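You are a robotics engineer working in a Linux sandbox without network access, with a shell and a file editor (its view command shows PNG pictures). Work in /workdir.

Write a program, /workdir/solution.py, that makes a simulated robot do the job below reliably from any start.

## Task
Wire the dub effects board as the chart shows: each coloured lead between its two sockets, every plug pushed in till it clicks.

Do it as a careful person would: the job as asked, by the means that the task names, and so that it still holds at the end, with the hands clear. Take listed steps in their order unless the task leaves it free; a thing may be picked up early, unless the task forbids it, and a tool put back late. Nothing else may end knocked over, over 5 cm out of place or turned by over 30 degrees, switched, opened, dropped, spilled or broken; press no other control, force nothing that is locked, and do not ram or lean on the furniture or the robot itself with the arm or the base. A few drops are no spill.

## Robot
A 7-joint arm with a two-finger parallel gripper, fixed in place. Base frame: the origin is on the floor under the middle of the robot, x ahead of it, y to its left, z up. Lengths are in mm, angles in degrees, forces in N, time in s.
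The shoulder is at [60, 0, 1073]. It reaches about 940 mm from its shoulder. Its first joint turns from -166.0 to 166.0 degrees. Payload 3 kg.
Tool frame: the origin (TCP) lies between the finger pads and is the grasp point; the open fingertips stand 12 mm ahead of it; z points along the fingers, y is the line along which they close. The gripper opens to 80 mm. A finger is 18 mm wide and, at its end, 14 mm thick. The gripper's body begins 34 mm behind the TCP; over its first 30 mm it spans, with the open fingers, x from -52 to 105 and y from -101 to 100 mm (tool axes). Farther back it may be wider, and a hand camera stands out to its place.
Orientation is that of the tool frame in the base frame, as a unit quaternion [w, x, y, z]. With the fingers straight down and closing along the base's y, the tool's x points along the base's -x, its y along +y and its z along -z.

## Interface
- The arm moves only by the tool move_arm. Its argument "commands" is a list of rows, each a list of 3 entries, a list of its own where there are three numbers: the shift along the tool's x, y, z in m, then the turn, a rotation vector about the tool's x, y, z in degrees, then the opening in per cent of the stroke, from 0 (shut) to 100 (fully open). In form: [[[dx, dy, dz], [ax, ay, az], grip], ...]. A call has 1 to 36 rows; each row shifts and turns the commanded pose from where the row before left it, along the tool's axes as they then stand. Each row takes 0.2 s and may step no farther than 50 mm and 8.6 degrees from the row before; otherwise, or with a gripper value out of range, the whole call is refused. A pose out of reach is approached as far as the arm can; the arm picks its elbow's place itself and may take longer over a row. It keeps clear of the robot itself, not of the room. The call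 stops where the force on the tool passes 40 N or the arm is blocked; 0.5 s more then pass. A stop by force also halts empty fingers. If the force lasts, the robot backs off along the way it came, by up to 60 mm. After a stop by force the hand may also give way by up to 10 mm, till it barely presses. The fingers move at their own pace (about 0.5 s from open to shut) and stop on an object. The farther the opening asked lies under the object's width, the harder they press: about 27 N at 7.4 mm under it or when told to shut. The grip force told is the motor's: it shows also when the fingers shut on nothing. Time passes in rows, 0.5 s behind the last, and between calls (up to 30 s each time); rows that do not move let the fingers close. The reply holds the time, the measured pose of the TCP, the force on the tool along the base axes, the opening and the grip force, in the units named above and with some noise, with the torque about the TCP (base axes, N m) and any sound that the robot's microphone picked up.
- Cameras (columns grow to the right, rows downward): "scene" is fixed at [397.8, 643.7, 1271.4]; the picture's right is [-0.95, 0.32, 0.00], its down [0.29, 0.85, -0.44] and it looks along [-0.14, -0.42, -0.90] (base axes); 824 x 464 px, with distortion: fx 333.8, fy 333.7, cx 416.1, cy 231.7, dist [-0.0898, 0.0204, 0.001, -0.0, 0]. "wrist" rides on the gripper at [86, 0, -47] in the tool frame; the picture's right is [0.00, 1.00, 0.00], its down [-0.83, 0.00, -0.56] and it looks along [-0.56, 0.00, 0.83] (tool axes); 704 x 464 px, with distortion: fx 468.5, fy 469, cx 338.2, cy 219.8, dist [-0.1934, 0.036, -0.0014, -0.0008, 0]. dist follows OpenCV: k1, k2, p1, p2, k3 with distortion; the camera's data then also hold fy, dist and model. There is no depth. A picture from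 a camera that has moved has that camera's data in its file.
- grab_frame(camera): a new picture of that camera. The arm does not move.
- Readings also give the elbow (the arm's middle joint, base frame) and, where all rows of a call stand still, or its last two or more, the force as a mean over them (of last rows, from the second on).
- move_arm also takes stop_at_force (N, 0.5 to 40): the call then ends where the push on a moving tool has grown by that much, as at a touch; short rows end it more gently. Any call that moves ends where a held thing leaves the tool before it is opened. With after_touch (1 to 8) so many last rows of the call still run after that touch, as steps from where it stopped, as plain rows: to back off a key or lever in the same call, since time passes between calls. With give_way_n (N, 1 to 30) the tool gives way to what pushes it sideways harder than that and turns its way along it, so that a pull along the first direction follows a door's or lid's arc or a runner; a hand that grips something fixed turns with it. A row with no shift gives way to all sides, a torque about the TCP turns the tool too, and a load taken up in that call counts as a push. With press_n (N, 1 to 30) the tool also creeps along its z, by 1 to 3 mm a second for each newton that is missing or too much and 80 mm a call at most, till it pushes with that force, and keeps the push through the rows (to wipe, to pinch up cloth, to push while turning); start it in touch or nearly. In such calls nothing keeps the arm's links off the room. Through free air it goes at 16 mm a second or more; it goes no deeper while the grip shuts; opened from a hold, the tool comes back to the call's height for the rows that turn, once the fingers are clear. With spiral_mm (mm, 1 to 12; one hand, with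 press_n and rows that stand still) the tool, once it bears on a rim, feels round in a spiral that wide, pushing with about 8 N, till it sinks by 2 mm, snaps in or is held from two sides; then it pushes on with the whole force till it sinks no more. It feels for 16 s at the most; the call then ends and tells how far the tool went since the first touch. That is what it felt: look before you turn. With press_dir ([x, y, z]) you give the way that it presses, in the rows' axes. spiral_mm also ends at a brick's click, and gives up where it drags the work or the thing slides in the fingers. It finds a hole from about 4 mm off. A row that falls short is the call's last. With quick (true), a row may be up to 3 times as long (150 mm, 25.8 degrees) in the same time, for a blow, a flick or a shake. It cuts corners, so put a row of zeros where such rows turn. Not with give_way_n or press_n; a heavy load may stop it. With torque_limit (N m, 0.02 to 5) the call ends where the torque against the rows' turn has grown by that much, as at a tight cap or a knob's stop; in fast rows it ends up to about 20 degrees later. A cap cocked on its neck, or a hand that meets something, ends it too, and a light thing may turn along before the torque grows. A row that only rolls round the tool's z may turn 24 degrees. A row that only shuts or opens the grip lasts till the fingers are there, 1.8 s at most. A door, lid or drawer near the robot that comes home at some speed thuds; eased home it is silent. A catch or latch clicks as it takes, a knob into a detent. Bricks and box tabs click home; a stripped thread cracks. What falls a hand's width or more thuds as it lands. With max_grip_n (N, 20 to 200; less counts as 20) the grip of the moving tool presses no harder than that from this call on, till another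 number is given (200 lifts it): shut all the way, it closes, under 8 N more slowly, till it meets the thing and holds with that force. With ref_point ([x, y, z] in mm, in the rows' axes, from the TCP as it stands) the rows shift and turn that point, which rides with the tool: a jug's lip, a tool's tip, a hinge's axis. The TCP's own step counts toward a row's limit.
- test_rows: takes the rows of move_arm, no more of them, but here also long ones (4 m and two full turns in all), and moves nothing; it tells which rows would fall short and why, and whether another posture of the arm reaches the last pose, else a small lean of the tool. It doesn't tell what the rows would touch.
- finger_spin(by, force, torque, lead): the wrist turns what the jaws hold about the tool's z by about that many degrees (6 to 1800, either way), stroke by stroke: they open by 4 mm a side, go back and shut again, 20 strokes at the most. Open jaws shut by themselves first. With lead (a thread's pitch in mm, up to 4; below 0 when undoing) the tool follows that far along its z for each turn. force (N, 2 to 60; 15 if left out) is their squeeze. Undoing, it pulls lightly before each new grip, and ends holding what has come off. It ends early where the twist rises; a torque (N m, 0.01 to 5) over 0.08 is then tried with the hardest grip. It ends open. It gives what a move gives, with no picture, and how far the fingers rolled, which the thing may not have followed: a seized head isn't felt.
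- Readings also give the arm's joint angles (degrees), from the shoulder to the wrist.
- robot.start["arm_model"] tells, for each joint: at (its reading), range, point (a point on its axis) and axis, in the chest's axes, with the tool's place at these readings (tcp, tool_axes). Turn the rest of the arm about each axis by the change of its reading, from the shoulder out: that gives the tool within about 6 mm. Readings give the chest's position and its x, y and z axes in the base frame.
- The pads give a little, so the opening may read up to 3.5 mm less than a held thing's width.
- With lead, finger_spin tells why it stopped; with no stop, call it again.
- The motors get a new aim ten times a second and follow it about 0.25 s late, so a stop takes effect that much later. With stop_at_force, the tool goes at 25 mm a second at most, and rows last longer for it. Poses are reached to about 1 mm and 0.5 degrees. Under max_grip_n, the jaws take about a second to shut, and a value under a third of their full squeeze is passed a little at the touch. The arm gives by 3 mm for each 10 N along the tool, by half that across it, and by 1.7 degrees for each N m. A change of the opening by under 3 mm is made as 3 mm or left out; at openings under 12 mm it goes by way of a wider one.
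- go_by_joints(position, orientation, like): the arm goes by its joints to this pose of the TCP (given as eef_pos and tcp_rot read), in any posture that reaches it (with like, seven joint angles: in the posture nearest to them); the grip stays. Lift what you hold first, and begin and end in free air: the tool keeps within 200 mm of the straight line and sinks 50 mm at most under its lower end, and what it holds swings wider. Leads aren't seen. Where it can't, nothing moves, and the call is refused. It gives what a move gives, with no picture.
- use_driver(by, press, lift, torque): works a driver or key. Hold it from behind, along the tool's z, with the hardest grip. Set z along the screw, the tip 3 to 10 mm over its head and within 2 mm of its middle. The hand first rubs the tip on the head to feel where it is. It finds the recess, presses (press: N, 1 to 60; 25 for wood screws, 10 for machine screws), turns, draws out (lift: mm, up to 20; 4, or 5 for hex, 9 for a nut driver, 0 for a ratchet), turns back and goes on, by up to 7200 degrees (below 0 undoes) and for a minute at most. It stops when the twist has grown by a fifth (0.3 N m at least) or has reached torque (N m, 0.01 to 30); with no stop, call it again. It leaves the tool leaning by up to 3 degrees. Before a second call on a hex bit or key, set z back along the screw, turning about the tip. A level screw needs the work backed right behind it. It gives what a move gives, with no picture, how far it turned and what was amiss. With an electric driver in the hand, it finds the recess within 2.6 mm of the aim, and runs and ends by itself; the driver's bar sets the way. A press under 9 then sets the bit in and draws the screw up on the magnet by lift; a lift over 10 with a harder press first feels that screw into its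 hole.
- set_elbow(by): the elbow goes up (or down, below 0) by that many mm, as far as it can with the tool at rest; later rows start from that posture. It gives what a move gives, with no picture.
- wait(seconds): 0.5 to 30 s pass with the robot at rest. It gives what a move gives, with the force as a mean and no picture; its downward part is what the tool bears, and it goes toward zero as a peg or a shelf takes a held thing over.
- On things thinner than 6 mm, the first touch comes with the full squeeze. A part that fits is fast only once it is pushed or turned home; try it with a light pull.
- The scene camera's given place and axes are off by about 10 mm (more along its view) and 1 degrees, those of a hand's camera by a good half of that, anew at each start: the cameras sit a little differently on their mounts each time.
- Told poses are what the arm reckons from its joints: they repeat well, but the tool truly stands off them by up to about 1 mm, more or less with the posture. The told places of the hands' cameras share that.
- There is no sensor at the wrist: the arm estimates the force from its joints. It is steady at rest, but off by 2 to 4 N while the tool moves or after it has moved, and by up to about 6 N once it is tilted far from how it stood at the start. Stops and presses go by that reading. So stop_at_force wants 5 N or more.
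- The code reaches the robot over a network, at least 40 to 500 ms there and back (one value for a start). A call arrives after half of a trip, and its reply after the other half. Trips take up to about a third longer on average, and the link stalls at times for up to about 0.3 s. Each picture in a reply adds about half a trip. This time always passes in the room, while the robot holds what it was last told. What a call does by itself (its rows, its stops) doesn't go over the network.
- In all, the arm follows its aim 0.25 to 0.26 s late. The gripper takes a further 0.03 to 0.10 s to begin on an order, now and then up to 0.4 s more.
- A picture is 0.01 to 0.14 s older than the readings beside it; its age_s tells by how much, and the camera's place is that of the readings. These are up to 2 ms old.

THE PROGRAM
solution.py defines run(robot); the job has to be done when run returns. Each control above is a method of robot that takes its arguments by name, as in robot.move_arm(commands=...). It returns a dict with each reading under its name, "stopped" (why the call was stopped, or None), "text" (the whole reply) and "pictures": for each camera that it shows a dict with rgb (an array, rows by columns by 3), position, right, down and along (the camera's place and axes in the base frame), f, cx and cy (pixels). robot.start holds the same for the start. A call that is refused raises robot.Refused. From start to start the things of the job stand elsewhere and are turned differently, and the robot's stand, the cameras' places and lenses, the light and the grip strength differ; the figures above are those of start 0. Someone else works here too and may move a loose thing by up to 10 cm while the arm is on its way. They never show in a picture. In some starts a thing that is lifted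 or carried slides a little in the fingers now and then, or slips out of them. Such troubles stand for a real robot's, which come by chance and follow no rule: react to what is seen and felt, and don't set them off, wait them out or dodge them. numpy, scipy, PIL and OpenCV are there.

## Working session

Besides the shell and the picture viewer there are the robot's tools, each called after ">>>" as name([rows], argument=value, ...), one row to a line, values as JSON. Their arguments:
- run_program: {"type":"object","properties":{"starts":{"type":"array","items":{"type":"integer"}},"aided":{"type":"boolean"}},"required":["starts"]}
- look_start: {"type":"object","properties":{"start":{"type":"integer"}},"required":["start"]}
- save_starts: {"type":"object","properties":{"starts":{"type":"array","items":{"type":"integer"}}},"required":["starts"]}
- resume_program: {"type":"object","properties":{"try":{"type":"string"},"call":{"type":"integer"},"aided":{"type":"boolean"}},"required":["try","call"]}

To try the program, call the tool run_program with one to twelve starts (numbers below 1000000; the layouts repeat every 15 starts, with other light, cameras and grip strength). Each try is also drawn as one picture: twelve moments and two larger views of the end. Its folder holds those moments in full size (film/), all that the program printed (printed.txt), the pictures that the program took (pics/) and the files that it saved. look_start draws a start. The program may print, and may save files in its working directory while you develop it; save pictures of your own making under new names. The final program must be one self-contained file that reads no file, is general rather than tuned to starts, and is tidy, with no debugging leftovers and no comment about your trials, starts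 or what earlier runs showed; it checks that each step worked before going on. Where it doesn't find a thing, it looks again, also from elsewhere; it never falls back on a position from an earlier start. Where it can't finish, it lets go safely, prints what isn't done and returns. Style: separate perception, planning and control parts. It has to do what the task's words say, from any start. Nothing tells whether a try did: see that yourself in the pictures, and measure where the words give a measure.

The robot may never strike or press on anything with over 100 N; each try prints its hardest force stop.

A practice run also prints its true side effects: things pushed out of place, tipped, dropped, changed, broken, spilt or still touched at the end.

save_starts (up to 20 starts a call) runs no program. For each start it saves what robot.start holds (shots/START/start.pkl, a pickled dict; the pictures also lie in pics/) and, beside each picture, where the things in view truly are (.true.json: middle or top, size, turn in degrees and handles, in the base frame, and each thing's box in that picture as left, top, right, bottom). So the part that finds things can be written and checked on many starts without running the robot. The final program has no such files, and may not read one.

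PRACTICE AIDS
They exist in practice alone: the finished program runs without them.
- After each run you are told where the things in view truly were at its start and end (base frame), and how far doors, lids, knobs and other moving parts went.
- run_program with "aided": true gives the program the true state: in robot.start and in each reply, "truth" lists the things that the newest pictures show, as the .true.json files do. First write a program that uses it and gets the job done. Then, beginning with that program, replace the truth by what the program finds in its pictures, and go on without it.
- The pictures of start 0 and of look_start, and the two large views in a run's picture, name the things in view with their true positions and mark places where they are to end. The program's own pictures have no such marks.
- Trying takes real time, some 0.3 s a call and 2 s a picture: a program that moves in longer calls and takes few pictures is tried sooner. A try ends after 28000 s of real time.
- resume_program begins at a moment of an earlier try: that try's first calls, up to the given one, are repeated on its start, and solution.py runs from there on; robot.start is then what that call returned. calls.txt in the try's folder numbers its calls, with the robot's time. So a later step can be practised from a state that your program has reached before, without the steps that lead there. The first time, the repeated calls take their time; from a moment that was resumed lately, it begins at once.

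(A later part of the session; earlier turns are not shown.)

```bash
cd /workdir && cat src/40_plugs.py src/50_sockets.py
```

```text
# --------------------------------------------------------------------- perception: the plugs

def whiteness(view):
    """White plastic is less yellow than the table, in the light as in the shade."""
    rgb = cv2.GaussianBlur(view.rgb.astype(np.float32), (0, 0), 0.9)
    tint = tint_of(rgb) - tint_of(view.table)
    table = tint[np.linalg.norm(tint, axis=2) < 0.06]
    blue, green = np.moveaxis(tint - (np.median(table, axis=0) if len(table) > 2000 else 0), 2, 0)
    light = rgb[..., 1] / view.table[1]
    neutral = ramp(blue, 0.05, 0.12) * ramp(np.abs(green + 0.04), 0.12, 0.07) * ramp(light, 0.3, 0.45)
    return np.maximum(neutral * ramp(blue - 0.08 * ramp(light, 0.7, 1.0), 0.31, 0.25), ramp(rgb.min(axis=2), 232, 246))


def lead_mask(view, colour):
    """How much each pixel looks like this lead, from 0 to 1."""
    if colour not in view.masks and colour == "white":
        view.masks[colour] = whiteness(view)
    elif colour not in view.masks:
        hue, sat, value = hue_sat_value(cv2.GaussianBlur(view.rgb, (0, 0), 0.7))
        least = 0.48 if colour == "yellow" else 0.38
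        mask = near_hue(hue, *LEAD_HUES[colour]) * ramp(sat, least, least + 0.14) * ramp(value, 0.03, 0.08)
        brightest = cv2.dilate(mask * value, np.ones((5, 5), np.uint8))     # colour bleeds into a dark ground
        view.masks[colour] = mask * ramp(value / (brightest + 0.01), 0.4, 0.65)
    return view.masks[colour]


# Points of a plug's outline: along its sides as (distance from the tip, radius), round the
# barrel's shoulder and round the tip as angles from the middle.
SIDES = np.array([(s, BARREL_RADIUS) for s in (32.5, 35, 37.5, 41, 45, 50, 55, 60)]
                 + [(68, 4.3), (72, 3.9), (76, 3.5)] + [(s, PIN_RADIUS) for s in (4, 8, 12, 16, 20)])
SHOULDER_ANGLES = np.array([-58, -44, -32, 32, 44, 58])
TIP_ANGLES = np.array([-40, -20, 0, 20, 40])
BARREL, BOOT, PIN, SHOULDER, TIP = range(5)
OUTLINE_PART = np.array(2 * (8 * [BARREL] + 3 * [BOOT] + 5 * [PIN]) + 6 * [SHOULDER] + 5 * [TIP])


def outline(view, tips, axes):
    """The outlines of plugs (n of them) in a picture: pixels and outward steps of 1 mm, (n, k, 2)."""
    tips, axes = tips[:, None], axes[:, None]
    offset = view.at - tips
    ahead = np.sum(offset * axes, -1, keepdims=True)
    away = np.maximum(np.linalg.norm(offset - ahead * axes, axis=-1, keepdims=True), 1.1 * BARREL_RADIUS)
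    facing = unit(offset - ahead * axes)
    side = np.cross(axes, facing)
    s, radius = SIDES[:, :1], SIDES[:, 1:]
    points, normals = [], []
    for sign in (1, -1):
        normals.append(radius / away * facing + sign * np.sqrt(1 - (radius / away) ** 2) * side)
        points.append(tips - s * axes + radius * normals[-1])
    half = np.where(ahead + PIN_LENGTH < 0, 1.0, -1.0)
    angles = SHOULDER_ANGLES[:, None]
    rim = (BARREL_RADIUS - 0.4) * (half * cosd(angles) * facing + sind(angles) * side)
    points.append(tips - (PIN_LENGTH + 0.4) * axes + rim)
    outward = np.cross(half * cosd(angles) * side - sind(angles) * facing, view.at - points[-1])
    normals.append(unit(outward * np.sign(np.sum(outward * axes, -1, keepdims=True))))
    ball = tips - PIN_RADIUS * axes
    onward = unit(np.cross(unit(view.at - ball), side))
    onward *= np.sign(np.sum(onward * axes, -1, keepdims=True))
    normals.append(cosd(TIP_ANGLES[:, None]) * onward + sind(TIP_ANGLES[:, None]) * side)
    points.append(ball + PIN_RADIUS * normals[-1])
    points, normals = np.concatenate(points, 1), np.concatenate(normals, 1)
    pixels = view.pixels(points)
    return pixels, view.pixels(points + normals) - pixels


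def plug_fit(views, colour, tips, axes, margin):
    """How well plugs fit the lead's colour, up to 1: coloured `margin` inside the outline, not outside."""
    total, seen = np.zeros(len(tips)), np.zeros(len(tips))
    for view in views:
        mask = lead_mask(view, colour)
        pixels, outward = outline(view, tips, axes)
        inner, outer = sample(mask, pixels - margin * outward), sample(mask, pixels + margin * outward)
        contrast = inner * (1 - outer)
        middle = view.pixels(tips[:, None] - np.arange(35, 62, 5.0)[:, None] * axes[:, None])
        core = sample(mask, middle).mean(1)
        if colour == "white":       # a pin has the tint of white plastic, but is darker
            light = view.linear[..., 1].copy()
            inner *= ramp(sample(light, pixels - outward) / (sample(light, middle).mean(1, keepdims=True) + 1e-3), 0.4, 0.7)
        parts = [contrast[:, OUTLINE_PART == part].mean(1) for part in (BARREL, BOOT, SHOULDER)]
        bare_pin = 1 - np.maximum(inner, outer)[:, OUTLINE_PART == PIN].mean(1)
        shown = view.inside(pixels[:, OUTLINE_PART == BARREL], 2).all(1)
        total += shown * core * (0.42 * parts[0] + 0.18 * parts[1] + 0.2 * parts[2] + 0.2 * bare_pin)
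        seen += shown
    return total / np.maximum(seen, min(2, len(views)))


def polish_plug(views, colour, plug, floor, flat=False):
    """The best fit near a rough plug, by a search that narrows step by step."""
    random = np.random.default_rng(0)
    middle, axis = plug.middle, plug.axis
    freedom = np.array([1.0, 1.0, 0.0 if flat else 1.0])
    for spread in np.geomspace(4.0, 0.25, 12):
        middles = middle + random.normal(0, spread, (160, 3)) * freedom
        axes = unit(axis + random.normal(0, spread / 18, (160, 3)) * freedom)
        middles[:, 2] = np.maximum(middles[:, 2], floor - 2)
        fits = plug_fit(views, colour, middles + PLUG_MIDDLE * axes, axes, np.clip(spread, 1.0, 2.5))
        best = np.argsort(-fits)[:10]
        middle, axis = middles[best].mean(0), unit(axes[best].mean(0))
    tip = middle + PLUG_MIDDLE * axis
    return Plug(tip, axis, float(plug_fit(views, colour, tip[None], axis[None], 2.0)[0]))


def thickness(view, colour):
    """Each pixel's distance to the edge of the lead's colour, as an angle of view (rad)."""
    solid = cv2.morphologyEx(np.uint8(lead_mask(view, colour) > 0.45), cv2.MORPH_CLOSE, np.ones((3, 3), np.uint8))
    return cv2.GaussianBlur(cv2.distanceTransform(solid, cv2.DIST_L2, 5), (0, 0), 1.0) / view.focal[0]


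def barrel_spots(views, colour, heights, allowed):
    """Points at which the views show something of the colour that is as thick as a barrel."""
    maps = [thickness(view, colour) for view in views]
    spots = []
    for view, thick in zip(views, maps):
        ridge = (thick >= cv2.dilate(thick, np.ones((7, 7), np.uint8))) & (thick > 0.008)
        pixels = np.argwhere(ridge)[:, ::-1]
        if not len(pixels):
            continue
        points = np.stack([view.on_level(pixels, z) for z in heights], 1)
        fit, seen = np.zeros(points.shape[:2]), np.zeros(points.shape[:2])
        for other, other_thick in zip(views, maps):
            there = other.pixels(points)
            radius = sample(other_thick, there) * ((points - other.at) @ other.axes[:, 2])
            fit += ramp(radius, 3.0, 6.3) * ramp(radius, 12.0, 9.0)
            seen += other.inside(there, 4)
        fit = fit / np.maximum(seen, min(2, len(views))) * allowed(points)
        fit -= 0.0005 * np.arange(len(heights))
        spots += [(row.max(), line[row.argmax()]) for row, line in zip(fit, points) if row.max() > 0.55]
    chosen = []
    for _, point in sorted(spots, key=lambda spot: -spot[0]):
        if all(np.linalg.norm(point - other) > 12 for other in chosen):
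            chosen.append(point)
    return chosen[:24]


def sphere_directions(count):
    z = 1 - (np.arange(count) + 0.5) * 2 / count
    yaw = np.arange(count) * 137.508
    return np.column_stack([np.sqrt(1 - z * z) * cosd(yaw), np.sqrt(1 - z * z) * sind(yaw), z])


def find_plugs(views, colour, table_z, allowed=lambda points: 1.0, flat=False):
    """The plugs of a colour that the views show, best first. `flat` ones lie on the table.

    One view is enough for flat plugs; any other pose takes two views from different places.
    """
    floor = table_z + BARREL_RADIUS
    heights = [floor] if flat else floor + np.arange(0, 150, 3.0)
    directions = np.array([level(yaw) for yaw in range(0, 360, 10)]) if flat else sphere_directions(220)
    axes = np.tile(directions, (3, 1))
    reach = PLUG_MIDDLE + np.repeat([-7.0, 0.0, 7.0], len(directions))[:, None]
    rough = []
    for spot in barrel_spots(views, colour, heights, allowed):
        fits = plug_fit(views, colour, spot + reach * axes, axes, 2.5)
        for _ in range(2):
            best = np.argmax(fits)
            rough.append(Plug(spot + reach[best] * axes[best], axes[best], fits[best]))
            fits[axes @ axes[best] > 0.3] = 0
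    rough = sorted((plug for plug in rough if plug.score > 0.3), key=lambda plug: -plug.score)[:10]
    plugs = []
    for plug in sorted((polish_plug(views, colour, plug, floor, flat) for plug in rough), key=lambda plug: -plug.score):
        if plug.score > 0.5 and all(np.linalg.norm(plug.middle - other.middle) > 13 for other in plugs):
            plugs.append(plug)
    return plugs


def edges_near(view, colour, plug, reach):
    """The likeliest edge within `reach` of each outline point: its pixel, normal and clearness."""
    pixels, outward = (part[0] for part in outline(view, plug.tip[None], plug.axis[None]))
    normals, scale = unit(outward), np.median(np.linalg.norm(outward, axis=1))
    width = reach * scale + 1.0
    steps = np.arange(-np.ceil(width) - 2.5, np.ceil(width) + 2.6, 0.5)
    along = normals[:, ::-1] * [1, -1] * 0.5 * scale
    lines = pixels[:, None] + steps[:, None] * normals[:, None]

    def steps_in(image):
        profile = sum(sample(image, lines + shift * along[:, None]) for shift in (-1, 0, 1)) / 3
        return profile[:, 4:] - profile[:, :-4]

    metal = (OUTLINE_PART == PIN) | (OUTLINE_PART == TIP)
    colour_ends = -np.where(metal[:, None], 0.5 * steps_in(lead_mask(view, "white")), steps_in(lead_mask(view, colour)))
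    change = np.linalg.norm(steps_in(view.smooth), axis=2)
    change = np.minimum(change, 2.0) + 0.2 * change + 3 * np.maximum(colour_ends, 0)
    steps, each = steps[2:-2], np.arange(len(pixels))
    peaks = (change[:, 3:-3] >= change[:, 4:-2]) & (change[:, 3:-3] >= change[:, 2:-4])
    best = 3 + np.argmax(peaks * change[:, 3:-3] * np.exp(-0.7 * (steps[3:-3] / width) ** 2), axis=1)
    clear = ramp(change[each, best], 0.15, 0.8) * peaks.any(axis=1) * view.inside(pixels, 4)
    change = np.linalg.norm(steps_in(view.linear), axis=2)      # blur mixes light: only here is an edge in its true place
    best += np.argmax([change[each, best + k] for k in range(-2, 3)], axis=0) - 2
    a, b, c = (change[each, best + k] for k in (-1, 0, 1))
    offset = steps[best] + 0.25 * np.clip((a - c) / np.minimum(a - 2 * b + c, -1e-9), -1, 1)
    return pixels + offset[:, None] * normals, normals, clear


def fit_edges(views, colour, plug, expected=lambda guess: [], shown=1.0):
    """The plug whose outline lies on the edges in the views, and the share of edges that agree.

    `expected` gives what else is known of the plug, as misses in standard deviations.
    """
    across = np.array(normals_of(plug.axis))

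    def plug_of(x):
        axis = unit(plug.axis + x[3:] @ across / 30)
        return Plug(plug.middle + x[:3] + PLUG_MIDDLE * axis, axis, plug.score)

    def misses(x):
        guess = plug_of(x)
        return np.concatenate([np.sum((outline(view, guess.tip[None], guess.axis[None])[0][0] - found) * normals, axis=1)
                               for view, (found, normals, _) in zip(views, edges)])

    def residuals(x):
        miss = misses(x)
        return np.r_[weights * miss / np.sqrt(1 + (miss / tolerance) ** 2) / 0.7, expected(plug_of(x)), x / 8]

    x = np.zeros(5)
    for reach, tolerance in ((1.6, 3.0), (1.0, 1.5), (0.5, 1.0)):
        edges = [edges_near(view, colour, plug_of(x), reach) for view in views]
        weights = np.concatenate([clear * shown for _, _, clear in edges])
        x = least_squares(residuals, x, method="lm", max_nfev=60).x
    agreeing = np.sum(weights * (np.abs(misses(x)) < 1.2)) / np.sum(shown * np.ones((len(views), len(OUTLINE_PART))))
    return plug_of(x), float(agreeing)


def plug_again(view, colour, plug):
    """A plug's place from a closer view, its height and dip being known; None if it isn't there."""
    def as_before(guess):
        return [(guess.middle[2] - plug.middle[2]) / 0.4, (guess.axis[2] - plug.axis[2]) / 0.02]

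    found, agreeing = fit_edges([view], colour, polish_plug([view], colour, plug, -np.inf, flat=True), as_before)
    return found if agreeing > 0.3 and found.score > 0.35 else None


FRONT = np.r_[SIDES[:, 0], SIDES[:, 0], np.zeros(11)] < 40      # the outline's points that the fingers don't hide


def edge_contrast(view, pixels, outward):
    """How much the picture changes across an outline at each of its points, up to 1."""
    inner, outer = (sample(view.smooth, pixels + margin * outward) for margin in (-0.7, 0.7))
    return ramp(np.linalg.norm(inner - outer, axis=2), 0.2, 2.0) ** 0.7


def front_fit(views, colour, tips, axes):
    """How well the fronts of held plugs stand out in views that differ only in their background."""
    pixels, outward = (part[:, FRONT] for part in outline(views[0], tips, axes))
    parts, contrasts = OUTLINE_PART[FRONT], [edge_contrast(view, pixels, outward) for view in views]
    contrast = (np.mean(contrasts, axis=0) + np.min(contrasts, axis=0)) / 2
    mask = sum(lead_mask(view, colour) for view in views) / len(views)
    coloured = sample(mask, pixels - outward) * (1 - sample(mask, pixels + outward))
    return (sum(weight * contrast[:, parts == part].mean(1)
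                for part, weight in ((BARREL, 0.25), (SHOULDER, 0.25), (PIN, 0.3), (TIP, 0.2)))
            + 0.5 * coloured[:, (parts == BARREL) | (parts == SHOULDER)].mean(1))


def held_plug(views, colour, expected, spread):
    """The plug between the fingers, from views in the tool frame.

    Its swing, reach and offset are likely within `spread` of those of `expected`, unless it has slid.
    """
    def surprise(swing, reach, offset):
        return np.stack([swing - expected.swing, reach - expected.reach, offset - expected.offset], -1) / spread

    def unlikelihood(*measures):
        return np.log1p(np.sum(surprise(*measures) ** 2, -1) / 2)

    def between_pads(guess):
        miss = surprise(guess.swing, guess.reach, guess.offset)
        return np.r_[guess.at(guess.reach)[1] / 1.0, guess.axis[1] / 0.02, 2 * miss / np.sqrt(1 + miss @ miss / 9)]

    def refined(tip, axis):
        plug, agreeing = fit_edges(views, colour, Plug(tip, axis), between_pads, FRONT * 1.0)
        fit = front_fit(views, colour, plug.tip[None], plug.axis[None])[0]
        return Plug(plug.tip, plug.axis, 0.6 * (agreeing + fit) - 0.03 * unlikelihood(plug.swing, plug.reach, plug.offset))

    swing, reach, offset = (a.ravel() for a in np.meshgrid(np.arange(-32, 116, 3.0), np.arange(38, 70, 1.0),
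                                                           np.arange(-11, 11.1, 1.0)))
    plugs, found = held_as(swing, reach, offset), []
    for count in (1, 4):        # the first fit tells how far to the side the plug seems to be
        tips = plugs.tip + [0.0, found[0].at(20)[1] if found else 0.0, 0.0]
        promise = front_fit(views, colour, tips, plugs.axis) - 0.04 * unlikelihood(swing, reach, offset)
        for _ in range(count):
            best = np.argmax(promise)
            found.append(refined(tips[best], plugs.axis[best]))
            promise[(np.linalg.norm(tips - tips[best], axis=1) < 3) & (np.abs(swing - swing[best]) < 9)] = -1
    return max(found, key=lambda plug: plug.score)


def standing_plug(board, socket, height=0.0):
    """A plug upright in a socket, `height` above home."""
    return Plug(board.socket(socket) + UP * (height - PIN_LENGTH), -UP)


def height_in_socket(views, board, socket, colour):
    """How far above home a plug of this colour stands in the socket; None if none is seen there.

    The barrel's foot takes on the colour of the pedal, so it is the edges that give the height.
    """
    heights = np.arange(-2.0, PIN_LENGTH - 4, 0.5)
    tips, axes = standing_plug(board, socket).tip + heights[:, None] * UP, np.tile(-UP, (len(heights), 1))
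    fits = np.array([plug_fit([view], colour, tips, axes, 1.2) for view in views])
    if fits.max() < 0.4:
        return None
    feet = np.array([edge_contrast(view, *outline(view, tips, axes))[:, OUTLINE_PART == SHOULDER].mean(1) for view in views])
    return float(heights[np.argmax(np.sum(fits * feet, axis=0))])


def looks_empty(views, board, socket):
    """Whether any view shows the socket's open hole."""
    return any(list(SOCKETS).index(socket) in find_marks(view, board, 0.8, 1.6) for view in views)
```

```bash
cd /workdir && cat src/60_plan.py src/70_arm.py
```

```text
# ----------------------------------------------------------------------------------- planning

# Heights of the TCP over the board's top.
LOW_CARRY, OVER_LOOPS, FREE_TRAVEL = 80, 140, 210
LEAD_LANDS, LEAD_HANGS, LEAD_CLEARS_BOARD = 255, 345, 430

# The board's solid parts: u from, u to, v from, v to, top.
BLOCKS = ([(-PLATE_HALF_WIDTH, PLATE_HALF_WIDTH, PLATE_FRONT, PLATE_BACK, PLATE_TOP),
           (-MIXER_HALF_WIDTH, MIXER_HALF_WIDTH, MIXER_FRONT, MIXER_BACK, 0)]
          + [(u - PEDAL_HALF_WIDTH, u + PEDAL_HALF_WIDTH, PEDAL_FRONT, PEDAL_BACK, 0) for u in PEDAL_U]
          + [(u - SWITCH_RADIUS, u + SWITCH_RADIUS, SWITCH_V - SWITCH_RADIUS, SWITCH_V + SWITCH_RADIUS, SWITCH_HEIGHT)
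             for u in PEDAL_U])
# A plug as a row of balls: distance from the tip, radius.
PLUG_BALLS = np.array([(s, PIN_RADIUS) for s in (3, 9, 15, 21, 27)] + [(s, BARREL_RADIUS) for s in (35, 42, 50, 58)]
                      + [(s, BOOT_RADIUS) for s in (67, 73)])


def above_ground(board, points, margin=0.0):
    """How high points are over the table, the board and the chart, each grown sideways by `margin`."""
    u, v, height = np.moveaxis(board.local(points), -1, 0)
    ground = TABLE_TOP + np.maximum(v - CHART_FOOT, 0) * CHART_SLOPE * (np.abs(u) < CHART_HALF_WIDTH)
    for left, right, front, back, top in BLOCKS:
        within = (u > left - margin) & (u < right + margin) & (v > front - margin) & (v < back + margin)
        ground = np.where(within, np.maximum(ground, top), ground)
    return height - ground


def from_plugs(plugs, points):
    """The least distance between the plugs and the points, with all that is straight above these."""
    if not plugs:
        return np.inf
    balls = np.concatenate([plug.at(PLUG_BALLS[:, 0]) for plug in plugs])
    apart = np.hypot(cdist(points[:, :2], balls[:, :2]), np.maximum(points[:, 2:] - balls[:, 2], 0))
    return float(np.min(apart - np.tile(PLUG_BALLS[:, 1], len(plugs))))


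def clutter(views, points):
    """The share of the points at which every view shows a lead."""
    shown = [np.max([view.unwarp(lead_mask(view, colour), points) for colour in COLOURS], axis=0) for view in views]
    return float(np.mean(np.min(shown, axis=0))) if views else 0.0


def face(xs, ys, z):
    return np.array([(x, y, z) for x in xs for y in ys], float)


def finger_ends(opening, inner=None):
    """Points of the fingers' end faces in the tool frame, reaching in to `inner` if it is given."""
    ys = np.linspace(opening / 2 if inner is None else inner, opening / 2 + FINGER_THICKNESS, 5)
    return face(np.linspace(-FINGER_HALF_WIDTH, FINGER_HALF_WIDTH, 5), np.r_[ys, -ys], FINGER_END)


def hand_points(opening):
    """Points all over the side of the hand that faces the work, in the tool frame."""
    flanks = [face((-FINGER_HALF_WIDTH, 0, FINGER_HALF_WIDTH), np.array([-1, 1]) * (opening / 2 + 16 - z / 4), z)
              for z in (4, -4, -12, -20, -28)]
    body = [face(np.linspace(x0, x1, int((x1 - x0) / 7) + 2), np.linspace(-half, half, int(half / 3.5) + 2), z)
            for x0, x1, half, z in HAND_FACES]
    return np.concatenate([finger_ends(opening)] + flanks + body)


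def wrist_angle(pose):
    """About where the last joint stands at this pose."""
    return WRIST_MIDDLE + wrap(heading(pose.at - SHOULDER_AT) + 180.0 - pose.yaw - WRIST_MIDDLE)


def wrist_strain(pose):
    """By how many degrees the last joint would be too near its stop."""
    return max(0.0, abs(wrist_angle(pose) - WRIST_MIDDLE) - WRIST_PLAY)


def turning_path(start, goal, wrist):
    """Poses along a straight line that turn the way the last joint, now at `wrist`, has room to."""
    now = wrist + wrap(wrist_angle(start) - wrist)
    spin = now - wrist_angle(goal) + wrap(heading(goal.at - SHOULDER_AT) - heading(start.at - SHOULDER_AT))
    return [Pose(start.at + part * (goal.at - start.at),
                 tool_axes(start.yaw + part * spin, start.lean + part * (goal.lean - start.lean)))
            for part in np.linspace(0, 1, int(abs(spin) // 60) + 2)[1:]]


def view_pose(target, yaw, lean, distance):
    """The tool's pose at which its camera looks at the target from this distance."""
    axes = tool_axes(yaw, lean)
    return Pose(target - axes @ (CAMERA_AT + distance * CAMERA_LOOKS), axes)


@dataclass
class Grasp:
    """The fingers come down at `entry`, slide along the plug to `pose` and shut there."""
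    entry: Pose
    pose: Pose
    opening: float
    cost: float = 0.0

    def likeness(self, other):
        """Up to 1 where the fingers of both grasps come down at the same places."""
        mine, theirs = (grasp.entry.world(face([0], np.array([-1, 1]) * (grasp.opening + FINGER_THICKNESS) / 2, 0))
                        for grasp in (self, other))
        return float(np.mean(np.exp(-(cdist(mine, theirs).min(axis=1) / 7) ** 2)))


def plan_grasp(board, plug, others, views=(), failed=()):
    """The best grasp across the barrel with the camera on the pin's side; None if there's no room.

    Where something lies close beside the barrel, the fingers come down elsewhere along the plug
    and push it aside as they slide into place.
    """
    dip = float(np.degrees(np.arcsin(-plug.axis[2])))
    skews = (0, -8, 8, -16, 16, -24, 24) if dip < 65 else range(-180, 180, 20)
    slides = (0, 12, 24, 36, 48, 60, 72, -12, -24, -36) if abs(dip) < 30 else (0,)
    others = [other for other in others if np.linalg.norm(other.middle - plug.middle) < 200]
    best = None
    for skew, station, spare in product(skews, (52, 55, 49), (13, 7)):
        slant = min(abs(skew), 24) * (dip < 65)
        opening = (2 * BARREL_RADIUS + 2 * FINGER_HALF_WIDTH * sind(slant)) / cosd(slant) + spare
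        pose = Pose(plug.at(station), tool_axes(heading(plug.axis) + skew, max(min(dip + 5, 0), -35)))
        hand = hand_points(opening)
        leeway = np.where(hand[:, 2] < FINGER_END, 2.5, 0.2)
        too_low = max(np.max(leeway - above_ground(board, pose.world(hand), 2.0)), 0.5)
        pose = pose.shifted(UP * too_low)
        awkward = (abs(skew) / (10 if dip < 65 else 90) + abs(station - 52) / 6 + 0.5 * (spare < 10)
                   + wrist_strain(pose) / 3 + max(too_low - 5.5, 0))
        if too_low > 8.5 or (best and awkward > best.cost):
            continue
        body_room = from_plugs(others, pose.world(hand[hand[:, 2] < -25]))
        for slide in slides:
            grasp = Grasp(pose.shifted(slide * level(heading(plug.axis))), pose, opening)
            passed = np.linspace(grasp.entry.world(hand), pose.world(hand), 3)
            room = min(body_room, from_plugs(others, passed[0]))
            if room < -0.5 or np.any(above_ground(board, passed, 2.0) < leeway - 0.1):
                continue
            under = grasp.entry.world(finger_ends(opening, BARREL_RADIUS + 4) - [0, 0, CORD_RADIUS])
            grasp.cost = (awkward + (slide != 0) + abs(slide) / 25 + 1.5 * max(3 - room, 0) + 15 * clutter(views, under)
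                          + 4 * sum(grasp.likeness(before) for before in failed))
            if best is None or grasp.cost < best.cost:
                best = grasp
    return best


UPRIGHT = held_as(0.0, 52.0, 0.0)       # a plug in the middle of the pads, along the fingers
NEARLY_UPRIGHT = 14.0                   # the swing up to which a lean of the hand makes up for it


def when_swung(held):
    """How a held plug is likely to sit once it is swung upright: it creeps away from the camera."""
    return held_as(3.5, held.reach + 1, held.offset - 6.5 * sind(held.swing))


def sits_well(held):
    """Whether the held plug lies deep enough between the pads to be swung and pushed."""
    offset = (held if held.swing < NEARLY_UPRIGHT else when_swung(held)).offset
    return 45 < held.reach < 61.5 and -20 < held.swing < 110 and -9.5 < offset < 8


# A held plug is swung upright along this course. Each step gives its swing in the tool and the
# tool's lean; together they set how steeply the plug points at the wall.
PIVOT_SWINGS = (-4, 8, 25, 40, 60, 75, 100)
PIVOT_LEANS = (-20, -10, 0, 10, 20, 25, 25)
WALL_U, WALL_V, WALL_DEPTH = PEDAL_U[-1] + PEDAL_HALF_WIDTH, -35.0, 7.0


def pivot_path(board, held, side):
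    """Poses that keep the held plug's tip on the outer pedal's wall while the hand goes over it."""
    inward, grip = level(board.inward(side)), held.at(held.reach)
    ball = board.point(side * WALL_U, WALL_V, -WALL_DEPTH) - inward * (PIN_RADIUS - 1)
    poses = []
    for swing in np.linspace(held.swing, PIVOT_SWINGS[0], int(held.swing // 8) + 3):
        lean = np.interp(swing, PIVOT_SWINGS, PIVOT_LEANS)
        axes = tool_axes(board.inward(side), lean)
        axis = axes @ [sind(swing), 0, cosd(swing)]
        poses.append(Pose(ball - axis * (held.reach - PIN_RADIUS) - axes @ grip, axes))
    return poses


def over_socket(board, socket, held, yaw, height):
    """The tool's pose at which the held plug stands upright with its tip `height` over the socket."""
    axes = tool_axes(yaw, held.swing)
    return Pose(board.socket(socket) + UP * height - axes @ held.tip, axes)


def plan_push(board, socket, held, standing, side, failed=()):
    """The yaw at which the hand has most room to push the held plug home; None if there is none."""
    hand, options = hand_points(RELEASE_OPENING), []
    for twist in range(-165, 181, 15):
        yaw = board.inward(side) + twist
        pose = over_socket(board, socket, held, yaw, -PIN_LENGTH)
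        points = pose.world(hand)
        room = min(from_plugs(standing, points), above_ground(board, points, 2.0).min() - 2)
        cost = (abs(twist) / 45 + max(2 - room, 0) + wrist_strain(pose) / 3
                + 0.7 * sum(abs(wrap(yaw - before)) < 25 for before in failed))
        if room > -2:
            options.append((cost, yaw))
    return min(options)[1] if options else None


def plan_anchor(sockets, lies):
    """Which socket to take first, and the side to which the rest of the lead is then laid out."""
    return min(product(sockets, (-1, 1)), key=lambda choice: 40 * (choice[1] != lies)
               + 4 * max(0, 50 - choice[1] * SOCKETS[choice[0]][0]) - 0.1 * choice[1] * SOCKETS[choice[0]][0])


def plan_order(wiring, lying):
    """The leads, given the u at which each lies, in the order in which to wire them.

    Those next to the board come first, but none whose first plug another lead would be laid out over.
    """
    anchors = {colour: plan_anchor(wiring[colour], np.sign(u)) for colour, u in lying.items()}

    def in_way_of(colour, other):
        (u, v), (other_u, other_v) = SOCKETS[anchors[colour][0]], SOCKETS[anchors[other][0]]
        return v == other_v and (u - other_u) * anchors[other][1] > 0

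    order = []
    while len(order) < len(lying):
        left = [colour for colour in lying if colour not in order]
        order.append(min(left, key=lambda colour: (any(in_way_of(colour, other) for other in left), abs(lying[colour]))))
    return order + [colour for colour in COLOURS if colour not in order]


def lay_out_path(board, socket, side, aside):
    """Poses from one at which the lead hangs free, by one at which its other plug lands, to the socket."""
    u, v = SOCKETS[socket]
    out, across = max(side * u + 140, 265), 0.6 * v + aside
    return [Pose(board.point(*place), tool_axes(board.inward(side))) for place in
            ((side * (out + 25), across, LEAD_HANGS), (side * out, across, LEAD_LANDS), (u, v, OVER_LOOPS))]


def plan_resting_place(board, now, side, anchor, others, views):
    """A pose near the present one at which to put a plug down on free table, within its cord's reach."""
    hand, options = hand_points(45.0), []
    for u, v, yaw in product(range(240, 420, 25), range(-50, 111, 20), (now.yaw, board.yaw - 90, board.inward(-side))):
        pose = Pose(board.point(side * u, v, TABLE_TOP + FINGER_END), tool_axes(yaw))
        patch = pose.world(face(np.arange(-30, 56, 8), np.arange(-32, 33, 8), FINGER_END - CORD_RADIUS))
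        stretch = 0 if anchor is None else max(np.linalg.norm(pose.at - board.socket(anchor)) - 210, 0)
        cost = (np.linalg.norm((pose.at - now.at)[:2]) / 100 + abs(wrap(yaw - now.yaw)) / 90 + stretch / 10
                + max(20 - from_plugs(others, patch), 0) / 5 + max(12 - from_plugs(others, pose.world(hand)), 0) / 3
                + 20 * np.mean(above_ground(board, patch, 8.0) < 0) + 30 * clutter(views, patch) + wrist_strain(pose))
        options.append((cost, len(options), pose))
    return min(options)[2]

# --------------------------------------------------------------------------- control: the arm

class Setback(Exception):
    """A step didn't work. The job goes on from what the pictures then show."""


class Arm:
    """Moves the tool through poses, keeping track of the pose that it was last told to hold."""

    MOST_ROWS = 36

    def __init__(self, robot):
        self.robot = robot
        self.reading = robot.start
        self.aim = self.pose
        self.opening = self.gap
        self.mount, self.table_colour = np.zeros(6), None
        self.heard = ""

    @property
    def pose(self):
        w, x, y, z = self.reading["tcp_rot"]
        return Pose(np.array(self.reading["eef_pos"], float), Rotation.from_quat([x, y, z, w]).as_matrix())

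    @property
    def force(self):
        return np.array(self.reading["contact_force"], float)

    @property
    def gap(self):
        return float(self.reading["finger_gap"])

    @property
    def joints(self):
        return self.reading["joint angles"]

    def steps(self, poses, step, swing):
        """The way from the aim through the poses, in steps of `step` mm and `swing` degrees at most."""
        way = [self.aim]
        for goal in poses:
            start = way[-1]
            spin = Rotation.from_matrix(start.axes.T @ goal.axes).as_rotvec()
            count = np.ceil(max(np.linalg.norm(goal.at - start.at) / step, np.degrees(np.linalg.norm(spin)) / swing, 1))
            way += [Pose(start.at + part * (goal.at - start.at), start.axes @ Rotation.from_rotvec(part * spin).as_matrix())
                    for part in np.arange(1, count + 1) / count]
        return way[1:]

    def send(self, way, **options):
        """One call along the way; False if something stopped the tool or it fell short."""
        rows = [[(start.local(end.at) / 1000).tolist(),
                 Rotation.from_matrix(start.axes.T @ end.axes).as_rotvec(degrees=True).tolist(),
                 min(self.opening / 0.8, 100.0)] for start, end in zip([self.aim] + way, way)]
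        self.reading = self.robot.move_arm(commands=rows, **options)
        self.heard += str(self.reading.get("heard") or "")
        give = 8 + 0.5 * np.linalg.norm(self.force)
        there = (not self.reading["stopped"] and "out of reach" not in self.reading["text"]
                 and np.linalg.norm(self.pose.at - way[-1].at) < give)
        self.aim = way[-1] if there else self.pose
        return there

    def move(self, *poses, step=40.0, swing=8.0, **options):
        way = self.steps(poses, step, swing)
        return all(self.send(way[first:first + self.MOST_ROWS], **options) for first in range(0, len(way), self.MOST_ROWS))

    def rise(self, by, **options):
        return self.move(self.aim.shifted(UP * by), **options)

    def glide(self, *poses, step):
        """Go through the poses with a gentle start and stop, so that a hanging lead doesn't swing."""
        fine, way, done = self.steps(poses, 1.0, 7.0 / step), [], 0.0
        while done < len(fine):
            done += min(step, step * (len(way) + 1) / 6, np.sqrt(step / 3 * (len(fine) - done)) + 0.3)
            way.append(fine[int(np.clip(done - 1, 0, len(fine) - 1))])
        return self.move(*way, step=45.0, swing=8.5)

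    def path_to(self, goal, z):
        """Poses that lead up to the height z, across, and down to the goal."""
        start = self.aim.raised_to(z)
        return [start, *turning_path(start, goal.raised_to(z), self.joints[6]), goal]

    def travel(self, goal, z, **options):
        return self.move(*self.path_to(goal, z), goal, **options)

    def rest(self, rows=1, **options):
        return self.send([self.aim] * rows, **options)

    def open_to(self, gap):
        self.opening = gap
        return self.rest()

    def settle(self):
        """In free air: come to rest and count from there, which takes the arm's small lag out."""
        self.rest()
        self.aim = self.pose

    def bear(self, force, most=4.0):
        """One step towards bearing down with this force, or pulling if it is below 0, giving way sideways."""
        sideways = np.clip(SIDE_GIVE * self.force[:2], -1.5, 1.5)
        self.move(self.aim.shifted(np.r_[sideways, np.clip(AXIAL_GIVE * (self.force[2] - force), -most, most)]))

    def centre_elbow(self):
        """In free air: bring an elbow that has drifted to the side back over the line to the tool."""
        if abs(self.joints[2]) > 22:
            like = [heading(self.aim.at - SHOULDER_AT), 20.0, 0.0, 110.0, 0.0, 55.0, wrist_angle(self.aim)]
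            with suppress(self.robot.Refused):
                self.reading = self.robot.go_by_joints(position=self.reading["eef_pos"],
                                                       orientation=self.reading["tcp_rot"], like=like)
                self.aim = self.pose

    def look(self, camera="wrist"):
        picture = self.robot.grab_frame(camera=camera)["pictures"][camera]
        return View(picture, self.mount, self.table_colour) if camera == "wrist" else View(picture)
```

```bash
cd /workdir && cat src/80_hand.py
```

```text
# ------------------------------------------------------------------- control: handling a plug

FEEL_FORCE, PUSH_FORCE = 9.0, 21.0
# Where a socket may be from where the pin is aimed: towards the camera, and to the side.
LIKELY_MISSES = ((0, 0), (-1.4, 2.3), (-1.4, -2.3), (2.7, 0), (-2.7, 0), (1.4, 2.3), (1.4, -2.3), (-5.2, 0), (5.2, 0))


class Hand:
    """The steps of handling a plug. Each checks its outcome and raises Setback if it isn't right."""

    def __init__(self, arm, board):
        self.arm, self.board = arm, board

    def z(self, height):
        return self.board.at[2] + height

    def go(self, goal):
        """Travel with an empty hand."""
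        if not self.arm.travel(goal, self.z(FREE_TRAVEL)):
            raise Setback("the arm didn't get there")

    def view(self, target, turned, lean, distance):
        """A picture of the target, from the robot's side of it but for `turned` degrees."""
        self.go(view_pose(target, self.board.yaw - 90 + turned, lean, distance))
        return self.arm.look()

    def check_carried(self, arrived=True):
        if not 12.0 < self.arm.gap < 15.3:
            raise Setback("the fingers don't hold just a plug's barrel")
        if not arrived:
            raise Setback("the plug's way was blocked")

    def carry(self, goal, height):
        self.check_carried(self.arm.travel(goal, self.z(height), step=25))

    def measure_grip(self, colour, expected, spread):
        """The held plug in the tool frame, from pictures at two or, in doubt, three heights."""
        views = [self.arm.look().seen_from(self.arm.pose)]
        for _ in range(2):
            self.check_carried(self.arm.rise(25, step=15))
            views.append(self.arm.look().seen_from(self.arm.pose))
            held = held_plug(views, colour, expected, np.array(spread))
            if held.score > 1.08:
                break
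        if held.score < 0.6:
            raise Setback("the held plug isn't seen clearly")
        return held

    def hover(self, grasp, height):
        """Go above the grasp with the fingers open for it."""
        self.arm.opening = grasp.opening
        above = grasp.pose.shifted(UP * height)
        if np.linalg.norm((above.at - self.arm.aim.at)[:2]) > 25:
            self.go(above)
        elif not self.arm.travel(above, self.arm.aim.at[2]):
            raise Setback("the arm didn't get there")

    def pick(self, grasp):
        """Ease the fingers down and round the plug, shut them and lift it off; returns where they shut."""
        arm = self.arm
        arm.move(grasp.entry.shifted(25 * UP), step=15)
        arm.move(*[grasp.entry.shifted(UP * height) for height in (20, 16, 13, 10, 7, 4.5, 2.8, 1.6, 0.7, 0)], stop_at_force=7)
        short = arm.pose.at[2] - grasp.entry.at[2]
        if short > 3.2:
            raise Setback("something is in the fingers' way")
        clear = UP * (short + 0.4) * (short > 0.8)      # the fingertips mustn't drag on the table
        if clear.any() or np.linalg.norm(grasp.entry.at - grasp.pose.at) > 1:
            arm.move(grasp.entry.shifted(clear), grasp.pose.shifted(clear), step=3, stop_at_force=10)
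        if np.linalg.norm((arm.pose.at - grasp.pose.at)[:2]) > 4:
            raise Setback("something is in the fingers' way")
        if not arm.open_to(0.0):
            arm.rise(1.0)
            arm.rest()
        self.check_carried()
        shut_at = arm.pose
        self.check_carried(arm.rise(40, step=15))
        return shut_at

    def swing_upright(self, held, side, height):
        """Turn the plug between the pads by easing its tip against the outer pedal's wall."""
        arm, path = self.arm, pivot_path(self.board, held, side)
        outward = -level(self.board.inward(side))
        self.carry(path[0].shifted(12 * outward + 30 * UP), height)
        self.check_carried(arm.move(path[0].shifted(12 * outward), step=15))
        self.check_carried(arm.move(*path, step=3, swing=3))
        self.check_carried(arm.move(arm.aim.shifted(10 * outward), arm.aim.shifted(10 * outward + 15 * UP), step=8))

    def lay_out(self, socket, side, aside):
        """Let the lead hang, then bring the plug over its socket so that the other one lands on the table."""
        arm, board = self.arm, self.board
        hanging, *descent = lay_out_path(board, socket, side, aside)
        here = np.sign(board.local(arm.aim.at)[0])
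        if here == side:
            start = arm.aim.raised_to(self.z(FREE_TRAVEL))
            path = [start, *turning_path(start, hanging, arm.joints[6])]
        else:
            start = Pose(board.point(here * 220, WALL_V, LEAD_CLEARS_BOARD), tool_axes(arm.aim.yaw))
            across = Pose(board.point(side * 220, WALL_V, LEAD_CLEARS_BOARD), hanging.axes)
            path = [start, *turning_path(start, across, arm.joints[6]), hanging]
        self.check_carried(arm.glide(*path, step=22))
        self.check_carried(arm.rest(3))
        self.check_carried(arm.glide(*descent, step=15))

    def feed_pin(self, socket, held, yaw):
        """Lower the pin into the socket. If it meets the rim, lift it and try round about."""
        arm = self.arm

        def at(height, ahead=0.0, aside=0.0):
            return over_socket(self.board, socket, held, yaw, height).shifted(ahead * level(yaw) + aside * level(yaw + 90))

        self.check_carried(arm.travel(at(45), arm.aim.at[2], step=20))
        self.check_carried(arm.move(at(7), step=8, stop_at_force=10))
        arm.settle()
        for miss in LIKELY_MISSES:
            if arm.move(at(4, *miss), at(-8, *miss), step=2.5, stop_at_force=7):
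                return
            for _ in range(3):      # on the rim's slope, the pin slips in as the hand gives way
                arm.bear(FEEL_FORCE)
                self.check_carried()
                if arm.pose.at[2] < at(-4.5).at[2]:
                    return
            arm.move(at(5, *miss), step=5)
        raise Setback("the pin didn't find the socket")

    def push_home(self, socket, rocks=(3.0, 4.5, 6.0)):
        """Push the plug down its socket, rocking it by these angles where it binds; True if it clicks."""
        arm, mouth = self.arm, self.board.socket(socket)
        rocks, clicks = list(rocks), arm.heard.count("snap")
        for _ in range(24):
            before = arm.pose.at[2]
            arm.bear(PUSH_FORCE)
            if arm.heard.count("snap") > clicks or arm.pose.at[2] < mouth[2] + FINGER_END + 5:
                break
            if arm.force[2] > PUSH_FORCE - 5 and arm.pose.at[2] > before - 0.7:
                if not rocks:
                    break
                angle = rocks.pop(0)
                arm.move(*[arm.aim.turned(arm.aim.axes[:, 1], way * angle, mouth) for way in (1, -1, 0)], swing=1.5)
                if arm.heard.count("snap") > clicks:
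                    break
        arm.bear(3.0, most=9.0)
        return arm.heard.count("snap") > clicks

    def grip_standing(self, socket, height, yaw):
        """From just above it, grip a plug that stands in a socket."""
        arm = self.arm
        arm.open_to(RELEASE_OPENING)
        grip = over_socket(self.board, socket, UPRIGHT, yaw, height - PIN_LENGTH)
        arm.move(grip, step=5, stop_at_force=15)
        if arm.pose.at[2] > grip.at[2] + 7:
            raise Setback("something is in the fingers' way")
        arm.open_to(0.0)
        self.check_carried()

    def pull_out(self, socket):
        """Draw the gripped plug straight out of its socket."""
        arm = self.arm
        for _ in range(16):
            if arm.pose.at[2] > self.board.socket(socket)[2] + 52:
                break
            arm.bear(-PUSH_FORCE)
        self.check_carried(arm.rise(50, step=8))

    def withdraw(self):
        """Rise clear of the leads; where one hangs on the hand, turn the hand out from under it."""
        arm = self.arm
        for twist in (0, 30, -60, 0):
            if twist:
                arm.move(arm.aim.turned(UP, twist, arm.aim.at).shifted(-10 * UP), step=5, stop_at_force=10)
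            if arm.move(arm.aim.raised_to(self.z(FREE_TRAVEL)), step=25, stop_at_force=7):
                arm.centre_elbow()
                return

    def release(self):
        """Let go of a standing plug; returns a close picture of it."""
        self.arm.open_to(RELEASE_OPENING)
        self.arm.rise(70, step=4, stop_at_force=6)
        view = self.arm.look()
        self.withdraw()
        return view

    def put_down(self, place, height):
        """Carry whatever the fingers hold to a place on the table, `height` up or more, and leave it there."""
        arm = self.arm
        arm.move(arm.aim.raised_to(self.z(height)), step=20, stop_at_force=15)
        above = place.shifted(UP * min(arm.aim.at[2] - place.at[2], 75))
        trail = 0.5 * max(arm.aim.at[2] - self.z(FREE_TRAVEL), 0.0)       # so that a hanging lead isn't heaped
        outside = above.shifted(trail * np.sign(self.board.local(place.at)[0]) * self.board.axes[:, 0])
        arm.move(*arm.path_to(outside, arm.aim.at[2])[:-1], above, step=20)
        arm.move(place.shifted(4 * UP), step=3.5, stop_at_force=6)
        arm.open_to(45.0)
        arm.rise(60, step=15)
```

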